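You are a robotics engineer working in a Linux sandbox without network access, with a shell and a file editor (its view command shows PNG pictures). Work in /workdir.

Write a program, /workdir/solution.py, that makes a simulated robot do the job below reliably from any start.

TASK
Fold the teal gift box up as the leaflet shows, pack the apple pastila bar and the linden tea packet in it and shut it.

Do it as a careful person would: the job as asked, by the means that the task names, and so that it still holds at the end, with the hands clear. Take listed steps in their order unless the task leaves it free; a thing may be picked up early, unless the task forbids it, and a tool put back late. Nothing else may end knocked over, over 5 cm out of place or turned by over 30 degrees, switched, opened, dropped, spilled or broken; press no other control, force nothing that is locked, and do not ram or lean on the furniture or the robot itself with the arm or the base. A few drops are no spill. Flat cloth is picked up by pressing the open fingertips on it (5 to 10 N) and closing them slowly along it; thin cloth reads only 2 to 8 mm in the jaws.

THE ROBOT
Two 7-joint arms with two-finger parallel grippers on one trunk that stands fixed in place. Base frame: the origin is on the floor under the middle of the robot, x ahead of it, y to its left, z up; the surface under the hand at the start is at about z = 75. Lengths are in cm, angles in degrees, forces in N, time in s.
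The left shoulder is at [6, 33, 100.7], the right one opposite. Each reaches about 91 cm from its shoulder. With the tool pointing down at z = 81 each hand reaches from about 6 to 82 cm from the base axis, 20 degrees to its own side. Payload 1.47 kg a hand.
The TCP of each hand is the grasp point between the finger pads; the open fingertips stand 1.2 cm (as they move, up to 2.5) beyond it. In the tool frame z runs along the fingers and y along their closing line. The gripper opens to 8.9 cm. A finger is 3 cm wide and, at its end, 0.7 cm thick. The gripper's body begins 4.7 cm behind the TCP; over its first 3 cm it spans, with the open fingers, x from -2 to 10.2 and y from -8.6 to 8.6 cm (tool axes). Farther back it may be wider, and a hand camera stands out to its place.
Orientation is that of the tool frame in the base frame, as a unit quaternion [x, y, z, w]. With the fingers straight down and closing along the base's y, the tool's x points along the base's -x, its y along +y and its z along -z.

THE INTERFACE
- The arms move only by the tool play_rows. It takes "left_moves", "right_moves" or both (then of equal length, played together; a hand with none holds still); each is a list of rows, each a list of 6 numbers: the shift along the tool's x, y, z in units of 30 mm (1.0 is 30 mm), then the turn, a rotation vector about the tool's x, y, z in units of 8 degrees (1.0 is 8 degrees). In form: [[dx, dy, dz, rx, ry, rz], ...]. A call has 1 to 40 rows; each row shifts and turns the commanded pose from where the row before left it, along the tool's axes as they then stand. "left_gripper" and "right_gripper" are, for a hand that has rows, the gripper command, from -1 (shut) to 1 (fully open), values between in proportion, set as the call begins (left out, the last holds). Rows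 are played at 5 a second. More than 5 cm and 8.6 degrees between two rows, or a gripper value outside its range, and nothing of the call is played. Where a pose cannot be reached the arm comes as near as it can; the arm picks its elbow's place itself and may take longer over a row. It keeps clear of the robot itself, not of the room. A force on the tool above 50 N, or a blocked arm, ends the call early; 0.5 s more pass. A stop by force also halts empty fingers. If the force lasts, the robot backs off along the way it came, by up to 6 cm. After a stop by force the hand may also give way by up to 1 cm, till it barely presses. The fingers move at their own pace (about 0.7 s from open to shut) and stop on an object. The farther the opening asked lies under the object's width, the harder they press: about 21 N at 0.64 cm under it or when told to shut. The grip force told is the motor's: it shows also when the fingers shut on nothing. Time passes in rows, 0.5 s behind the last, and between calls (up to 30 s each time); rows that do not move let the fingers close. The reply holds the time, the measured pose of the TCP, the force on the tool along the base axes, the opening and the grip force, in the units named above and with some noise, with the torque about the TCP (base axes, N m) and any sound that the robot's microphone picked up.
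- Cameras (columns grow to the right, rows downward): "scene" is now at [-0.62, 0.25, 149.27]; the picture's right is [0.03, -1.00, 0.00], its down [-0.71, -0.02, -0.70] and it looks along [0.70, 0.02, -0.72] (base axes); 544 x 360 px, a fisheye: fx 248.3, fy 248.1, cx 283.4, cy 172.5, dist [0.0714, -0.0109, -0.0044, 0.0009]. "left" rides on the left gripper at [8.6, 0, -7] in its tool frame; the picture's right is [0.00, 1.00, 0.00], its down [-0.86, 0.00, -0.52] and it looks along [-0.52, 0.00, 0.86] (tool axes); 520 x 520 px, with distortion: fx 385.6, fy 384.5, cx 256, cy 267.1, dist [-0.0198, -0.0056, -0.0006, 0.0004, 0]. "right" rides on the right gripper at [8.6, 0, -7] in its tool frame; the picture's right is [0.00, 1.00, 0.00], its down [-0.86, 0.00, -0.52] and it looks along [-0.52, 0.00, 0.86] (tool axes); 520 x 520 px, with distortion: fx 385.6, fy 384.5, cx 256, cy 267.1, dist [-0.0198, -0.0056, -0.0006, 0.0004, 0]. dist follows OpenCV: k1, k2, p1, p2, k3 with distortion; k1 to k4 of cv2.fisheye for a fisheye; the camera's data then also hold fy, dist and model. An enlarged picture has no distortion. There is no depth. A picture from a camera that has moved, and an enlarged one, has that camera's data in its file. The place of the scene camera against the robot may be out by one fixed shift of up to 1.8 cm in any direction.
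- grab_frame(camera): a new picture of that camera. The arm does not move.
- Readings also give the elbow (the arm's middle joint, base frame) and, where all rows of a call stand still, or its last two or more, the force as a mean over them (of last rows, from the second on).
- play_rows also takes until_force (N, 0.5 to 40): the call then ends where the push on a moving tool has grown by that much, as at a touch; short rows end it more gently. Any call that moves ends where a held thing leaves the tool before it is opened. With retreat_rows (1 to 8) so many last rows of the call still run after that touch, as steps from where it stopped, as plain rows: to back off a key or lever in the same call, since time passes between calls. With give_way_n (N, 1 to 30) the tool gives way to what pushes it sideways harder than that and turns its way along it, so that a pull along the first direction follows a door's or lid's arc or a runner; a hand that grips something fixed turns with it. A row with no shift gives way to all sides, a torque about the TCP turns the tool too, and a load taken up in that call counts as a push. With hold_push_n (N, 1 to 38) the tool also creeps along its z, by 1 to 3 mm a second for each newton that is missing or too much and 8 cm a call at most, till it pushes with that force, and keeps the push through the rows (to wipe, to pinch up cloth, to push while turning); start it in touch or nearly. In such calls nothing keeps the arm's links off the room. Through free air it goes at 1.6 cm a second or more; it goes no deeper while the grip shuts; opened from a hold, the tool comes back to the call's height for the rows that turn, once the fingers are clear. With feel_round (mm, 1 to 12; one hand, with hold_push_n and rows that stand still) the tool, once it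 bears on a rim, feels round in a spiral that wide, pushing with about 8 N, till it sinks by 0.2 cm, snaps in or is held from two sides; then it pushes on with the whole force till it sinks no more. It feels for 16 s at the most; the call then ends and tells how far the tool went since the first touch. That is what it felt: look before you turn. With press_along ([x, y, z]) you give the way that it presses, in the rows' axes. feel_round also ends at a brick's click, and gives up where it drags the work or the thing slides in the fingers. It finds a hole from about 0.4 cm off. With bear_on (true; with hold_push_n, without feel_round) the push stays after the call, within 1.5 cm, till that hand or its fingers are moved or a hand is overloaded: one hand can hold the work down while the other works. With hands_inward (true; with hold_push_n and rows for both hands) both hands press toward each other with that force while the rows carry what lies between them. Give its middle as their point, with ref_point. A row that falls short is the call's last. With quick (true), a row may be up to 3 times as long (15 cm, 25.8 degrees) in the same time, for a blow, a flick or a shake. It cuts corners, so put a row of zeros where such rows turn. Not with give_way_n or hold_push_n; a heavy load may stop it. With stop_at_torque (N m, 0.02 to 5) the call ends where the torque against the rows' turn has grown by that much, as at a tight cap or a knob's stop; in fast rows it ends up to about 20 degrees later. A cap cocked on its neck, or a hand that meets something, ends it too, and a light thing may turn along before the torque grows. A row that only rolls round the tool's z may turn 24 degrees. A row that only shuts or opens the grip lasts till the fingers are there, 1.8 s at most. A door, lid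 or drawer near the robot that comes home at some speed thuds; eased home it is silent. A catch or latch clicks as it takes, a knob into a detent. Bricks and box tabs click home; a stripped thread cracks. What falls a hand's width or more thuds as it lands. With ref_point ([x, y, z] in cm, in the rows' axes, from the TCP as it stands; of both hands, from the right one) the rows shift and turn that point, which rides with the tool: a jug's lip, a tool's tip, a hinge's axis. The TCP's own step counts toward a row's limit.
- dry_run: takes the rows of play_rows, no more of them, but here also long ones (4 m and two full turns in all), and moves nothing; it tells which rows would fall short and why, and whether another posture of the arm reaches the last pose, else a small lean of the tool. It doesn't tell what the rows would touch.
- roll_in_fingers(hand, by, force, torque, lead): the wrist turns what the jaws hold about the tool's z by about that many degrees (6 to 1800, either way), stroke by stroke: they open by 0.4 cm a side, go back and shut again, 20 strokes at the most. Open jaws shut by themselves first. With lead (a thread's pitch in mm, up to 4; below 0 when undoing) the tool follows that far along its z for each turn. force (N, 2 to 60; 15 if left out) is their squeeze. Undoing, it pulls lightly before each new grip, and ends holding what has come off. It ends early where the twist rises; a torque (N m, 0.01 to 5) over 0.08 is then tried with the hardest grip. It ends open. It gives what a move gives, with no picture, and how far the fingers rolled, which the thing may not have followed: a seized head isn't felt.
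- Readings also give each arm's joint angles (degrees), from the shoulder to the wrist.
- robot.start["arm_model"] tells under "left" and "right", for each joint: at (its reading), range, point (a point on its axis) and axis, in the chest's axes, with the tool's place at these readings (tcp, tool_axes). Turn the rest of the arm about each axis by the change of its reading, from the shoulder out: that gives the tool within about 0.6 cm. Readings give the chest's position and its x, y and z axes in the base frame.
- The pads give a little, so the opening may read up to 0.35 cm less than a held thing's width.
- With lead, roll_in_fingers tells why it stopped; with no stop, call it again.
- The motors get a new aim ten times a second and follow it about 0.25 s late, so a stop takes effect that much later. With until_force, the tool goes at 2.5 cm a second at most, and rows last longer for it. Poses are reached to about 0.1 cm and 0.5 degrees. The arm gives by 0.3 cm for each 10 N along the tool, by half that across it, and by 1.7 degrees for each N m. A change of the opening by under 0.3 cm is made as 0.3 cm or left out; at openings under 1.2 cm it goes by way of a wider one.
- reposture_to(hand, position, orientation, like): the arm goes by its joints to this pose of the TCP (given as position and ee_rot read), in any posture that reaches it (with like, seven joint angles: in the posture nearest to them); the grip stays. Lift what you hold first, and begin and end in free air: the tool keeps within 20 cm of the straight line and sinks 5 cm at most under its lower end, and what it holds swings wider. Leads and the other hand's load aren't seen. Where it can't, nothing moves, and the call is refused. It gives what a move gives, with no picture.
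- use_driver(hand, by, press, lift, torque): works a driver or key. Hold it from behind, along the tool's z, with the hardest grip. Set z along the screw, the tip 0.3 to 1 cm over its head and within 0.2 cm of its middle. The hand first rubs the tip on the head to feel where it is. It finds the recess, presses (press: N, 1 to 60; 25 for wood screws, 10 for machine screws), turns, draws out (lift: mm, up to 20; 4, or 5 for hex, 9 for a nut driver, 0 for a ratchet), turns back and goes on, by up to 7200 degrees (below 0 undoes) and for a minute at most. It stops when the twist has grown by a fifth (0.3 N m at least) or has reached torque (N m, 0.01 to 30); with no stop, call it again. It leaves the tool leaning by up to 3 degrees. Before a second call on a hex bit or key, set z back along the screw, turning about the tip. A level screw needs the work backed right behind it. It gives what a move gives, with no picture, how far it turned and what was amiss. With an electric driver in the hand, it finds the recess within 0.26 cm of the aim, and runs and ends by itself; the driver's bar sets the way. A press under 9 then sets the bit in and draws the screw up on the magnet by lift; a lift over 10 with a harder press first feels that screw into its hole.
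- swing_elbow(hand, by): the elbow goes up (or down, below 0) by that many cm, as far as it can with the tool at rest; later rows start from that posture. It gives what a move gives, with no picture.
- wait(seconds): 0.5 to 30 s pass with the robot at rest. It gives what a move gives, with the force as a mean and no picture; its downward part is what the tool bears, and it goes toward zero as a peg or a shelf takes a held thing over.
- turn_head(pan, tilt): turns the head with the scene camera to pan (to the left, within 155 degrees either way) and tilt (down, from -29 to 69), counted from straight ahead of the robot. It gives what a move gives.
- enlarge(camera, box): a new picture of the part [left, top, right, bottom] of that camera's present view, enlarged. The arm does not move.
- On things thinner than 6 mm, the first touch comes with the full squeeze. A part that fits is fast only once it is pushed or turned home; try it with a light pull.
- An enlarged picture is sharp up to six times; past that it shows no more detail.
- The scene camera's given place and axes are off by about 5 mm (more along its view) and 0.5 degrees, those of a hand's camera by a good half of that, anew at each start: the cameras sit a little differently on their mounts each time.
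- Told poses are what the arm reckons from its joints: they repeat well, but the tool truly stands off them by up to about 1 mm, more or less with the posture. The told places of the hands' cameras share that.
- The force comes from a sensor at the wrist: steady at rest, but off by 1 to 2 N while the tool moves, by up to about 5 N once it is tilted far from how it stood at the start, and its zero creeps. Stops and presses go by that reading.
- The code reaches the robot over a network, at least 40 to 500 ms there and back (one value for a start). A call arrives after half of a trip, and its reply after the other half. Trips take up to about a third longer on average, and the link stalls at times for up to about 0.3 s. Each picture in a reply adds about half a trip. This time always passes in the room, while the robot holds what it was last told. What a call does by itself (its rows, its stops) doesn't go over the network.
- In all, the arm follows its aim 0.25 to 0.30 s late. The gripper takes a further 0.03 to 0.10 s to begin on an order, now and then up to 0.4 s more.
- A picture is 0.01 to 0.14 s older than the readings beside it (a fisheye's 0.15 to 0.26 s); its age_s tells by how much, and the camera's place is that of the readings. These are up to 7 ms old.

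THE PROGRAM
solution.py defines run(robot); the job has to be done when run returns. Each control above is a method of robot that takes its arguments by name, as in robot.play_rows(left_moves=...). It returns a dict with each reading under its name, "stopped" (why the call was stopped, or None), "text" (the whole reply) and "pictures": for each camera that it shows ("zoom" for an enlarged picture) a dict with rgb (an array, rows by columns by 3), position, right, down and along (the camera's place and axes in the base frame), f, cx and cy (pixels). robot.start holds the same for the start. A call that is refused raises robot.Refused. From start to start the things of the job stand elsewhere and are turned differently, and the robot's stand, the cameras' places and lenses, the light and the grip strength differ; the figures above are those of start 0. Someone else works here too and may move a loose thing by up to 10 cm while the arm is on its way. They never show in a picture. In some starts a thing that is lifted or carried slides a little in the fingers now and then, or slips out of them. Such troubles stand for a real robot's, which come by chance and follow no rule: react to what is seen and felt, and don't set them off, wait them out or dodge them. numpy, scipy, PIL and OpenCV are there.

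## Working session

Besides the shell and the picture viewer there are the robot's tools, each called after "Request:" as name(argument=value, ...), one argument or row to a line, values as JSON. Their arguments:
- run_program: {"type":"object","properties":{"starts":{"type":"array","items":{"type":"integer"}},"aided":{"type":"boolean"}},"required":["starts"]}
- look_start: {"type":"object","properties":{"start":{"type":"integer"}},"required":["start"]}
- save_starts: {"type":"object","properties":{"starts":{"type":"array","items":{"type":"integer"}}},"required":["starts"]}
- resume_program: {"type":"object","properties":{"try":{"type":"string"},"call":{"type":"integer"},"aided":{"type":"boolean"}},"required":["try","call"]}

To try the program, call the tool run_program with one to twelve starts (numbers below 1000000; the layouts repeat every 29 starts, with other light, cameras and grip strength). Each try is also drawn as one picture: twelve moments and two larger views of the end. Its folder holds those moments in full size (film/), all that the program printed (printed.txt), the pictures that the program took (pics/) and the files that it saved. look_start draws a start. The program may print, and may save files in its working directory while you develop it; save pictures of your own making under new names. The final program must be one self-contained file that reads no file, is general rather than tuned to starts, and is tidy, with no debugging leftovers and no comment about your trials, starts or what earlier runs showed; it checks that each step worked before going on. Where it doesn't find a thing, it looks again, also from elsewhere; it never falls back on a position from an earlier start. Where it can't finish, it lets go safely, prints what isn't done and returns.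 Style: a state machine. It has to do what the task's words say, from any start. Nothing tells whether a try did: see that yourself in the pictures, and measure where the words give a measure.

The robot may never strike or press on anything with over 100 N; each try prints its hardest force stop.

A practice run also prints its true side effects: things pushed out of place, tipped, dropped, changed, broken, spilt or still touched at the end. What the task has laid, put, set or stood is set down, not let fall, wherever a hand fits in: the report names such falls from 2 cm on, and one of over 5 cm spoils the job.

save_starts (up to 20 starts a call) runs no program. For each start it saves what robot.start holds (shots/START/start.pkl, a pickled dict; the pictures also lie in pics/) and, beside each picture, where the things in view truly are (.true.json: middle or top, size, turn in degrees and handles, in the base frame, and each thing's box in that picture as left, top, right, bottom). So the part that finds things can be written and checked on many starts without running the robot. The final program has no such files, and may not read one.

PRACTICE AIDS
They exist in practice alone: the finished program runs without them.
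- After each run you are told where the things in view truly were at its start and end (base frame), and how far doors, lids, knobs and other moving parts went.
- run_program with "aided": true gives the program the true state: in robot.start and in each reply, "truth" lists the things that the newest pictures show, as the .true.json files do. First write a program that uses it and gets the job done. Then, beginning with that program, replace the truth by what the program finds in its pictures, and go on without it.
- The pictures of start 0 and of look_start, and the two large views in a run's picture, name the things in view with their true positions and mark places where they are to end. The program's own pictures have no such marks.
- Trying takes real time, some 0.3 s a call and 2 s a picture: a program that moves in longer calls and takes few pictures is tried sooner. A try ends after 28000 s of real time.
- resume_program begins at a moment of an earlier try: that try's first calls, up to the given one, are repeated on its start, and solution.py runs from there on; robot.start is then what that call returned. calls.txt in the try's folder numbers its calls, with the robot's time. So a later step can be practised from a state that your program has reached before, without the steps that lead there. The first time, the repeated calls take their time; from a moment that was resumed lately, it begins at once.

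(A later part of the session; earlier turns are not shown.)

Request:
resume_program(
  try="runs/084_start7",
  call=236,
  aided=true,
)

```text
start 7: the program ran to its end; ended at 825 s after 199 calls; force stops 0; side effects: gift tea was dropped, not set down; linden tea packet was let fall 6 cm into its place; picture: runs/096_start7/film.png
truly, at the start (base frame, cm): teal gift box middle [56.1, -5.5, 75.1], turned -53.0 degrees; apple pastila bar middle [56.4, 34.9, 75.9], turned -159.0 degrees; teal gift box inside top [56.4, -5.3, 75.3], turned -53.0 degrees; linden tea packet middle [59.4, -29.3, 75.9], turned -152.0 degrees; teal gift box front wall middle [49.3, -10.7, 75.1], turned to 0.0 degrees (shut 90.0, open 0.0); teal gift box left inner wall middle [44.7, 9.5, 75.1], turned to 0.0 degrees (shut 90.0, open 0.0); teal gift box right front ear middle [56.0, -19.3, 75.1], turned to -0.0 degrees (shut 90.0, open 0.0); teal gift box left wall top middle [46.7, 6.8, 75.1], turned to 0.0 degrees (shut 90.0, open 0.0); teal gift box left outer wall middle [48.8, 4.0, 75.1], turned to -0.0 degrees (shut 90.0, open 0.0); teal gift box left front ear middle [42.8, -2.0, 75.1], turned to -0.0 degrees (shut 90.0, open 0.0); teal gift box left back ear middle [56.2, 8.2, 75.1], turned to 0.0 degrees (shut 90.0, open 0.0); teal gift box right outer wall middle [63.4, -15.1, 75.1], turned to -0.0 degrees (shut 90.0, open 0.0); teal gift box left lid wing middle [63.6, 12.7, 75.1], turned to 0.0 degrees (shut 90.0, open 0.0); teal gift box right wall top middle [65.5, -17.9, 75.1], turned to 0.0 degrees (shut 90.0, open 0.0); teal gift box right inner wall middle [67.6, -20.6, 75.1], turned to 0.0 degrees (shut 90.0, open 0.0); teal gift box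 back wall middle [62.9, -0.4, 75.1], turned to -0.0 degrees (shut 90.0, open 0.0)
truly, at the end (base frame, cm): teal gift box middle [49.4, 0.0, 75.1], turned 90.0 degrees; apple pastila bar middle [61.3, 31.1, 75.9], turned -159.0 degrees; linden tea packet middle [50.5, -6.2, 79.5], turned -90.0 degrees; scrap tray middle [53.5, 69.5, 76.4], turned -90.0 degrees; teal gift box right lid wing middle [41.2, 10.0, 86.0], turned to 0.5 degrees (shut 90.0, open 0.0)
truly, parts that move: teal gift box front wall turns from 90 (shut) to 0 (open) degrees: 0 at the start, 0 to 89.3 on the way, 89.3 at the end; teal gift box left inner wall turns from 90 (shut) to 0 (open) degrees: 0 at the start, 0 to 89.5 on the way, 89.5 at the end; teal gift box right front ear turns from 90 (shut) to 0 (open) degrees: -0 at the start, -0 to -0 on the way, -0 at the end; teal gift box left wall top turns from 90 (shut) to 0 (open) degrees: 0 at the start, 0 to 89.9 on the way, 89.9 at the end; teal gift box left outer wall turns from 90 (shut) to 0 (open) degrees: -0 at the start, -0 to 89.6 on the way, 89.6 at the end; teal gift box left front ear turns from 90 (shut) to 0 (open) degrees: -0 at the start, -0 to 89.5 on the way, 89.5 at the end; teal gift box left back ear turns from 90 (shut) to 0 (open) degrees: 0 at the start, 0 to 0 on the way, 0 at the end; teal gift box right outer wall turns from 90 (shut) to 0 (open) degrees: -0 at the start, -0 to 89.6 on the way, 89.6 at the end

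#236 pack F89 B89 L-28: yellow at [-34.9 -12.4   0. ] true [-35.1 -12.4   0.9] 0 False DROPPED [-6.3 -0.9  4.5] -90.0 65
Trouble in packing the tea and the bar: injected slip.
[255 right hand out on: row 1] 
#255 recover F89 B89 L-28: 
#256 pack F89 B89 L-28: Trouble in packing the tea and the bar: the linden tea packet is not to be seen.

#275 recover F89 B89 L-28: 
#276 pack F89 B89 L-28: Trouble in packing the tea and the bar: the linden tea packet is not to be seen.

#295 recover F89 B89 L-28: 
#296 pack F89 B89 L-28: Trouble in packing the tea and the bar: the linden tea packet is not to be seen.

#315 recover F89 B89 L-28: 
#316 pack F89 B89 L-28: Trouble in packing the tea and the bar: the linden tea packet is not to be seen.

#335 recover F89 B89 L-28: 
#336 pack F89 B89 L-28: Trouble in packing the tea and the bar: the linden tea packet is not to be seen.

#355 recover F89 B89 L-28: 
#356 pack F89 B89 L-28: Trouble in packing the tea and the bar: the linden tea packet is not to be seen.

#375 recover F89 B89 L-28: 
#376 pack F89 B89 L-28: Trouble in packing the tea and the bar: the linden tea packet is not to be seen.

#395 recover F89 B89 L-28: 
#396 pack F89 B89 L-28: Trouble in packing the tea and the bar: the linden tea packet is not to be seen.

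#415 recover F89 B89 L-28: 
#416 pack F89 B89 L-28: Trouble in packing the tea and the bar: the linden tea packet is not to be seen.
Not done: packing the tea and the bar, creasing the lid's wings, shutting the lid, pressing the lid home.
real 795s
```

Request:
resume_program(
  try="runs/084_start7",
  call=256,
  aided=true,
)

```text
start 7: the program ran to its end; ended at 720 s after 88 calls; force stops 0; side effects: none; picture: runs/097_start7/film.png
truly, at the start (base frame, cm): teal gift box middle [56.1, -5.5, 75.1], turned -53.0 degrees; apple pastila bar middle [56.4, 34.9, 75.9], turned -159.0 degrees; teal gift box inside top [56.4, -5.3, 75.3], turned -53.0 degrees; linden tea packet middle [59.4, -29.3, 75.9], turned -152.0 degrees; teal gift box front wall middle [49.3, -10.7, 75.1], turned to 0.0 degrees (shut 90.0, open 0.0); teal gift box left inner wall middle [44.7, 9.5, 75.1], turned to 0.0 degrees (shut 90.0, open 0.0); teal gift box right front ear middle [56.0, -19.3, 75.1], turned to -0.0 degrees (shut 90.0, open 0.0); teal gift box left wall top middle [46.7, 6.8, 75.1], turned to 0.0 degrees (shut 90.0, open 0.0); teal gift box left outer wall middle [48.8, 4.0, 75.1], turned to -0.0 degrees (shut 90.0, open 0.0); teal gift box left front ear middle [42.8, -2.0, 75.1], turned to -0.0 degrees (shut 90.0, open 0.0); teal gift box left back ear middle [56.2, 8.2, 75.1], turned to 0.0 degrees (shut 90.0, open 0.0); teal gift box right outer wall middle [63.4, -15.1, 75.1], turned to -0.0 degrees (shut 90.0, open 0.0); teal gift box left lid wing middle [63.6, 12.7, 75.1], turned to 0.0 degrees (shut 90.0, open 0.0); teal gift box right wall top middle [65.5, -17.9, 75.1], turned to 0.0 degrees (shut 90.0, open 0.0); teal gift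 box right inner wall middle [67.6, -20.6, 75.1], turned to 0.0 degrees (shut 90.0, open 0.0); teal gift box back wall middle [62.9, -0.4, 75.1], turned to -0.0 degrees (shut 90.0, open 0.0)
truly, at the end (base frame, cm): teal gift box middle [49.3, 0.0, 75.1], turned 90.0 degrees; apple pastila bar middle [49.1, 0.1, 78.0], turned -90.0 degrees; teal gift box inside top [48.9, 0.0, 75.3], turned 90.0 degrees; linden tea packet middle [49.2, 0.1, 76.2], turned -180.0 degrees; scrap tray middle [53.5, 69.5, 76.4], turned -90.0 degrees; teal gift box left lid wing middle [41.1, -10.0, 85.9], turned to 0.0 degrees (shut 90.0, open 0.0); teal gift box right lid wing middle [41.0, 10.0, 85.9], turned to 0.5 degrees (shut 90.0, open 0.0)
truly, parts that move: teal gift box front wall turns from 90 (shut) to 0 (open) degrees: 0 at the start, 0 to 89.4 on the way, 89.4 at the end; teal gift box left inner wall turns from 90 (shut) to 0 (open) degrees: 0 at the start, 0 to 89.5 on the way, 89.5 at the end; teal gift box right front ear turns from 90 (shut) to 0 (open) degrees: -0 at the start, -0 to 89.5 on the way, 89.5 at the end; teal gift box left wall top turns from 90 (shut) to 0 (open) degrees: 0 at the start, 0 to 89.9 on the way, 89.9 at the end; teal gift box left outer wall turns from 90 (shut) to 0 (open) degrees: -0 at the start, -0 to 89.6 on the way, 89.6 at the end; teal gift box left front ear turns from 90 (shut) to 0 (open) degrees: -0 at the start, -0 to 89.5 on the way, 89.5 at the end; teal gift box left back ear turns from 90 (shut) to 0 (open) degrees: 0 at the start, 0 to 89.5 on the way, 89.5 at the end; teal gift box right outer wall turns from 90 (shut) to 0 (open) degrees: -0 at the start, -0 to 89.6 on the way, 89.6 at the end

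#256 pack F89 B89 L-28: red at [ 31.1 -12.1   0. ] true [ 31.  -11.8   0.9] 0 False DROPPED [ 4.4 -0.8  5.6] -79.0 28
Trouble in packing the tea and the bar: injected slip.
[275 left hand out of: row 1] 
#275 recover F89 B89 L-28: 
#276 pack F89 B89 L-28: red at [ 5.  -4.5  0. ] true [ 4.4 -0.8  5.6] 28 False slide 0.00 [ 0.93  0.05 -0.51] 28 [313 left hand out of: row 1] red at [0.8 0.3 2.1] true [0.8 0.1 3. ] 0 False Trouble in packing the tea and the bar: the apple pastila bar does not lie well in the box.

#314 recover F89 B89 L-28: 
#315 pack F89 B89 L-28: red at [1.1 0.6 0. ] true [0.8 0.1 3. ] 0 False slide -0.13 [ 0.27 -0.02  1.9 ] 0 [343 left hand out of: row 1] red at [0.  0.5 2.1] true [0.  0.4 3. ] 0 True 
#344 crease_wings F89 B89 L-28: real 343s
```

Request:
resume_program(
  try="runs/084_start7",
  call=256,
  aided=true,
)

```text
start 7: the program ran to its end; ended at 722 s after 97 calls; force stops 0; side effects: none; picture: runs/098_start7/film.png
truly, at the start (base frame, cm): teal gift box middle [56.1, -5.5, 75.1], turned -53.0 degrees; apple pastila bar middle [56.4, 34.9, 75.9], turned -159.0 degrees; teal gift box inside top [56.4, -5.3, 75.3], turned -53.0 degrees; linden tea packet middle [59.4, -29.3, 75.9], turned -152.0 degrees; teal gift box front wall middle [49.3, -10.7, 75.1], turned to 0.0 degrees (shut 90.0, open 0.0); teal gift box left inner wall middle [44.7, 9.5, 75.1], turned to 0.0 degrees (shut 90.0, open 0.0); teal gift box right front ear middle [56.0, -19.3, 75.1], turned to -0.0 degrees (shut 90.0, open 0.0); teal gift box left wall top middle [46.7, 6.8, 75.1], turned to 0.0 degrees (shut 90.0, open 0.0); teal gift box left outer wall middle [48.8, 4.0, 75.1], turned to -0.0 degrees (shut 90.0, open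 0.0); teal gift box left front ear middle [42.8, -2.0, 75.1], turned to -0.0 degrees (shut 90.0, open 0.0); teal gift box left back ear middle [56.2, 8.2, 75.1], turned to 0.0 degrees (shut 90.0, open 0.0); teal gift box right outer wall middle [63.4, -15.1, 75.1], turned to -0.0 degrees (shut 90.0, open 0.0); teal gift box left lid wing middle [63.6, 12.7, 75.1], turned to 0.0 degrees (shut 90.0, open 0.0); teal gift box right wall top middle [65.5, -17.9, 75.1], turned to 0.0 degrees (shut 90.0, open 0.0); teal gift box right inner wall middle [67.6, -20.6, 75.1], turned to 0.0 degrees (shut 90.0, open 0.0); teal gift box back wall middle [62.9, -0.4, 75.1], turned to -0.0 degrees (shut 90.0, open 0.0)
truly, at the end (base frame, cm): teal gift box middle [51.6, 0.1, 75.1], turned 90.0 degrees; apple pastila bar middle [51.4, 0.1, 78.0], turned 90.0 degrees; teal gift box inside top [51.2, 0.1, 75.3], turned 90.0 degrees; linden tea packet middle [51.1, 0.1, 76.2], turned -180.0 degrees; scrap tray middle [53.5, 69.5, 76.4], turned -90.0 degrees; teal gift box right lid wing middle [43.3, 10.1, 85.9], turned to 0.5 degrees (shut 90.0, open 0.0); teal gift box left lid wing middle [43.3, -9.9, 85.9], turned to 0.0 degrees (shut 90.0, open 0.0)
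truly, parts that move: teal gift box front wall turns from 90 (shut) to 0 (open) degrees: 0 at the start, 0 to 89.3 on the way, 89.3 at the end; teal gift box left inner wall turns from 90 (shut) to 0 (open) degrees: 0 at the start, 0 to 89.5 on the way, 89.5 at the end; teal gift box right front ear turns from 90 (shut) to 0 (open) degrees: -0 at the start, -0 to 89.5 on the way, 89.5 at the end; teal gift box left wall top turns from 90 (shut) to 0 (open) degrees: 0 at the start, 0 to 89.9 on the way, 89.9 at the end; teal gift box left outer wall turns from 90 (shut) to 0 (open) degrees: -0 at the start, -0 to 89.6 on the way, 89.6 at the end; teal gift box left front ear turns from 90 (shut) to 0 (open) degrees: -0 at the start, -0 to -0 on the way, -0 at the end; teal gift box left back ear turns from 90 (shut) to 0 (open) degrees: 0 at the start, 0 to 89.5 on the way, 89.5 at the end; teal gift box right outer wall turns from 90 (shut) to 0 (open) degrees: -0 at the start, -0 to 89.6 on the way, 89.6 at the end

#256 pack F89 B89 L-28: red at [ 31.1 -12.1   0. ] true [ 31.  -11.8   0.9] 0 False DROPPED [ 2.  -0.9  3. ] -85.0 0
Trouble in packing the tea and the bar: injected slip.
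[275 left hand out of: row 1] 
#275 recover F89 B89 L-28: 
#276 pack F89 B89 L-28: red at [ 2.  -2.7  0. ] true [ 2.  -0.9  3. ] 0 False Trouble in packing the tea and the bar: a finger met something beside the apple pastila bar.

#291 recover F89 B89 L-28: 
#292 pack F89 B89 L-28: red at [ 2.  -2.6  0. ] true [ 1.9 -0.7  3. ] 0 False Trouble in packing the tea and the bar: a finger met something beside the apple pastila bar.

#304 recover F89 B89 L-28: 
#305 pack F89 B89 L-28: red at [ 2.3 -0.   0. ] true [ 1.9 -0.5  3. ] 0 False Trouble in packing the tea and the bar: a finger met something beside the apple pastila bar.

#323 recover F89 B89 L-28: 
#324 pack F89 B89 L-28: red at [2.3 0.  0. ] true [ 1.9 -0.4  3. ] 0 False slide 0.01 [ 0.38 -0.03  1.96] 0 [352 left hand out of: row 1] red at [0.  0.5 2.1] true [-0.1  0.3  3. ] 0 True 
#353 crease_wings F89 B89 L-28: real 308s
```

```bash
cd /workdir; ls; ls src; wc -l src/*.py
```

```text
dev
pics
runs
shots
solution.py
src
start0
a_base.py
b_model.py
c_vision.py
d_arms.py
e_eyes.py
f_poses.py
g_bench.py
h_job.py
   88 src/a_base.py
   95 src/b_model.py
  243 src/c_vision.py
  205 src/d_arms.py
  158 src/e_eyes.py
  110 src/f_poses.py
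  203 src/g_bench.py
  584 src/h_job.py
 1686 total
```

```bash
cd /workdir; cat src/a_base.py src/b_model.py
```

```text
"""Folds the teal gift box, packs the pastila bar and the tea packet, and shuts the lid.

Lengths are in cm, angles in degrees and forces in N. The box frame has its origin under
the middle of the box's floor, x along the box, y toward the lid and z up.
"""
import re
from collections import Counter, namedtuple
from contextlib import suppress
from functools import partial

import cv2
import numpy as np
from scipy.optimize import least_squares
from scipy.spatial.transform import Rotation

LEFT, RIGHT = "left", "right"
SIDE = {LEFT: 1, RIGHT: -1}
HAND = {1: LEFT, -1: RIGHT}
EX, EY, UP = np.eye(3)


class Failed(Exception):
    """A step did not have the effect that it should."""


# ---------------------------------------------------------------- geometry

def vec(v):
    return np.array([*v, 0.0][:3], float)


def unit(v):
    return np.asarray(v, float) / np.linalg.norm(v)


def cos_sin(angle):
    return np.cos(np.radians(angle)), np.sin(np.radians(angle))


def wrap(angle, period=360):
    return (angle + period / 2) % period - period / 2


def spin(axis, angle):
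    """The rotation matrix for a turn about a unit axis."""
    x, y, z = axis
    k = np.array([[0, -z, y], [z, 0, -x], [-y, x, 0]])
    c, s = cos_sin(angle)
    return np.eye(3) + s * k + (1 - c) * k @ k


def rotvec(matrix):
    return Rotation.from_matrix(matrix).as_rotvec(degrees=True)


def from_rotvec(v):
    angle = np.linalg.norm(v)
    return spin(v / angle, angle) if angle > 1e-9 else np.eye(3)


def ray(toward, angle):
    """The direction that rises by an angle from a level one."""
    c, s = cos_sin(angle)
    return c * toward + s * UP


def turned(pose, point, axis, angle):
    """A pose (position, axes) after a turn about an axis through a point."""
    q = spin(axis, angle)
    return point + q @ (pose[0] - point), q @ pose[1]


def shifted(pose, by):
    return pose[0] + by, pose[1]


def backed(pose, by):
    """A hand's pose, drawn back along its fingers."""
    return shifted(pose, -by * pose[1][:, 2])


def compose(frame, pose):
    return frame[0] + frame[1] @ pose[0], frame[1] @ pose[1]


def relative(frame, pose):
    return (pose[0] - frame[0]) @ frame[1], frame[1].T @ pose[1]


# ---------------------------------------------------------------- the box

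HALF_CARD = 0.15
WALL_Y, SIDE_X, LID_X, LID_LENGTH = 5.4, 8.83, 7.7, 10.44
FRONT_HEIGHT = 6.25


class Panel:
    """A convex piece of the flat blank, hinged to its parent along its first edge."""

    def __init__(self, parent, outline, creases=()):
        self.parent = parent
        self.corners = corners = np.array([(x, y, HALF_CARD) for x, y in outline])
        edges = np.roll(corners, -1, 0) - corners
        lengths = np.linalg.norm(edges, axis=1)
        normals = np.cross(edges, UP) / lengths[:, None]
        self.normals = normals * np.sign(normals[0] @ (corners[0] - corners.mean(0)))
        self.offsets = (self.normals * corners).sum(1)
        self.axis = np.cross(UP, self.normals[0])
        marks = [(i, t) for i, length in enumerate(lengths)
                 for n in [max(1, round(length / 0.6))] for t in (np.arange(n) + 0.5) / n]
        self.rim = np.array([corners[i] + t * edges[i] for i, t in marks])
        self.rim_normals = np.array([self.normals[i] for i, _ in marks])
        self.rim_is_cut = np.array([i not in (0, *creases) for i, _ in marks])


def make_panels():
    def across(points):
        return [(-points[0][0], points[0][1]), *points, *[(-x, y) for x, y in points[:0:-1]]]

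    panels = {
        "floor": Panel(None, across([(SIDE_X, -WALL_Y), (SIDE_X, WALL_Y)]), (1, 2, 3)),
        "front": Panel("floor", across([(8.5, -WALL_Y), (8.5, -WALL_Y - FRONT_HEIGHT)]), (1, 3)),
        "back": Panel("floor", across([(8.5, WALL_Y), (8.5, 11.71)]), (1, 2, 3)),
        "lid": Panel("back", across([(LID_X, 11.71), (LID_X, 22.15)]), (1, 2, 3)),
        "tuck": Panel("lid", across([(7.25, 22.15), (7.25, 25.9), (6.7, 27.05), (5.3, 27.8)])),
    }
    for s in (1, -1):
        def strip(x0, y0, x1, y1):
            return [(s * x0, -y0), (s * x0, y0), (s * x1, y1), (s * x1, -y1)]

        for wall, t in (("front", -1), ("back", 1)):
            ear = [(8.5, 11.45), (8.5, 5.7), (13.45, 5.7), (13.45, 9.9), (11.0, 11.32)]
            panels[wall + " ear", s] = Panel(wall, [(s * x, t * y) for x, y in ear])
        panels["outer", s] = Panel("floor", strip(SIDE_X, 5.55, 15.13, 5.55), (2,))
        panels["top", s] = Panel(("outer", s), strip(15.13, 5.1, 15.81, 5.1), (2,))
        panels["inner", s] = Panel(("top", s), strip(15.81, 5.1, 21.85, 4.87))
        wing = [(LID_X, 21.5), (LID_X, 11.85), (9.6, 12.45), (11.5, 14.1), (13.1, 16.45), (13.1, 19.6)]
        panels["wing", s] = Panel("lid", [(s * x, y) for x, y in wing])
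    return panels


PANELS = make_panels()


def box_frame(state):
    return np.array([state["x"], state["y"], state["z"]]), spin(UP, state["yaw"])


def apart(state, other):
    """About how far the ends of the floor lie apart in two states."""
    shift = np.hypot(state["x"] - other["x"], state["y"] - other["y"])
    return shift + SIDE_X * np.radians(abs(wrap(state["yaw"] - other["yaw"])))


def placements(state):
    """Where each panel lies in the base frame: a rotation and a shift from the flat blank.

    A state holds the box's x, y, z and yaw, and under each panel's name the angle of its fold.
    The floor's is the angle by which it is tipped about its front edge.
    """
    placed = {}
    for name, panel in PANELS.items():
        axes, shift = placed[panel.parent] if panel.parent else box_frame(state)[::-1]
        fold, hinge = spin(panel.axis, state[name]), panel.corners[0]
        placed[name] = axes @ fold, shift + axes @ (hinge - fold @ hinge)
    return placed


def outlines(state):
    return [PANELS[name].corners @ axes.T + shift for name, (axes, shift) in placements(state).items()]


class Packet:
    """One of the things to pack, and where it was last seen."""

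    def __init__(self, name, colour, size):
        self.name, self.colour, self.size = name, colour, np.array(size)
        self.radius = np.linalg.norm(size[:2]) / 2
        self.place, self.yaw = None, 0.0

    def corners(self, x, y, z, yaw):
        cube = np.array([(i, j, k) for i in (-0.5, 0.5) for j in (-0.5, 0.5) for k in (0, 1)])
        return (cube * self.size) @ spin(UP, yaw).T + [x, y, z]
```

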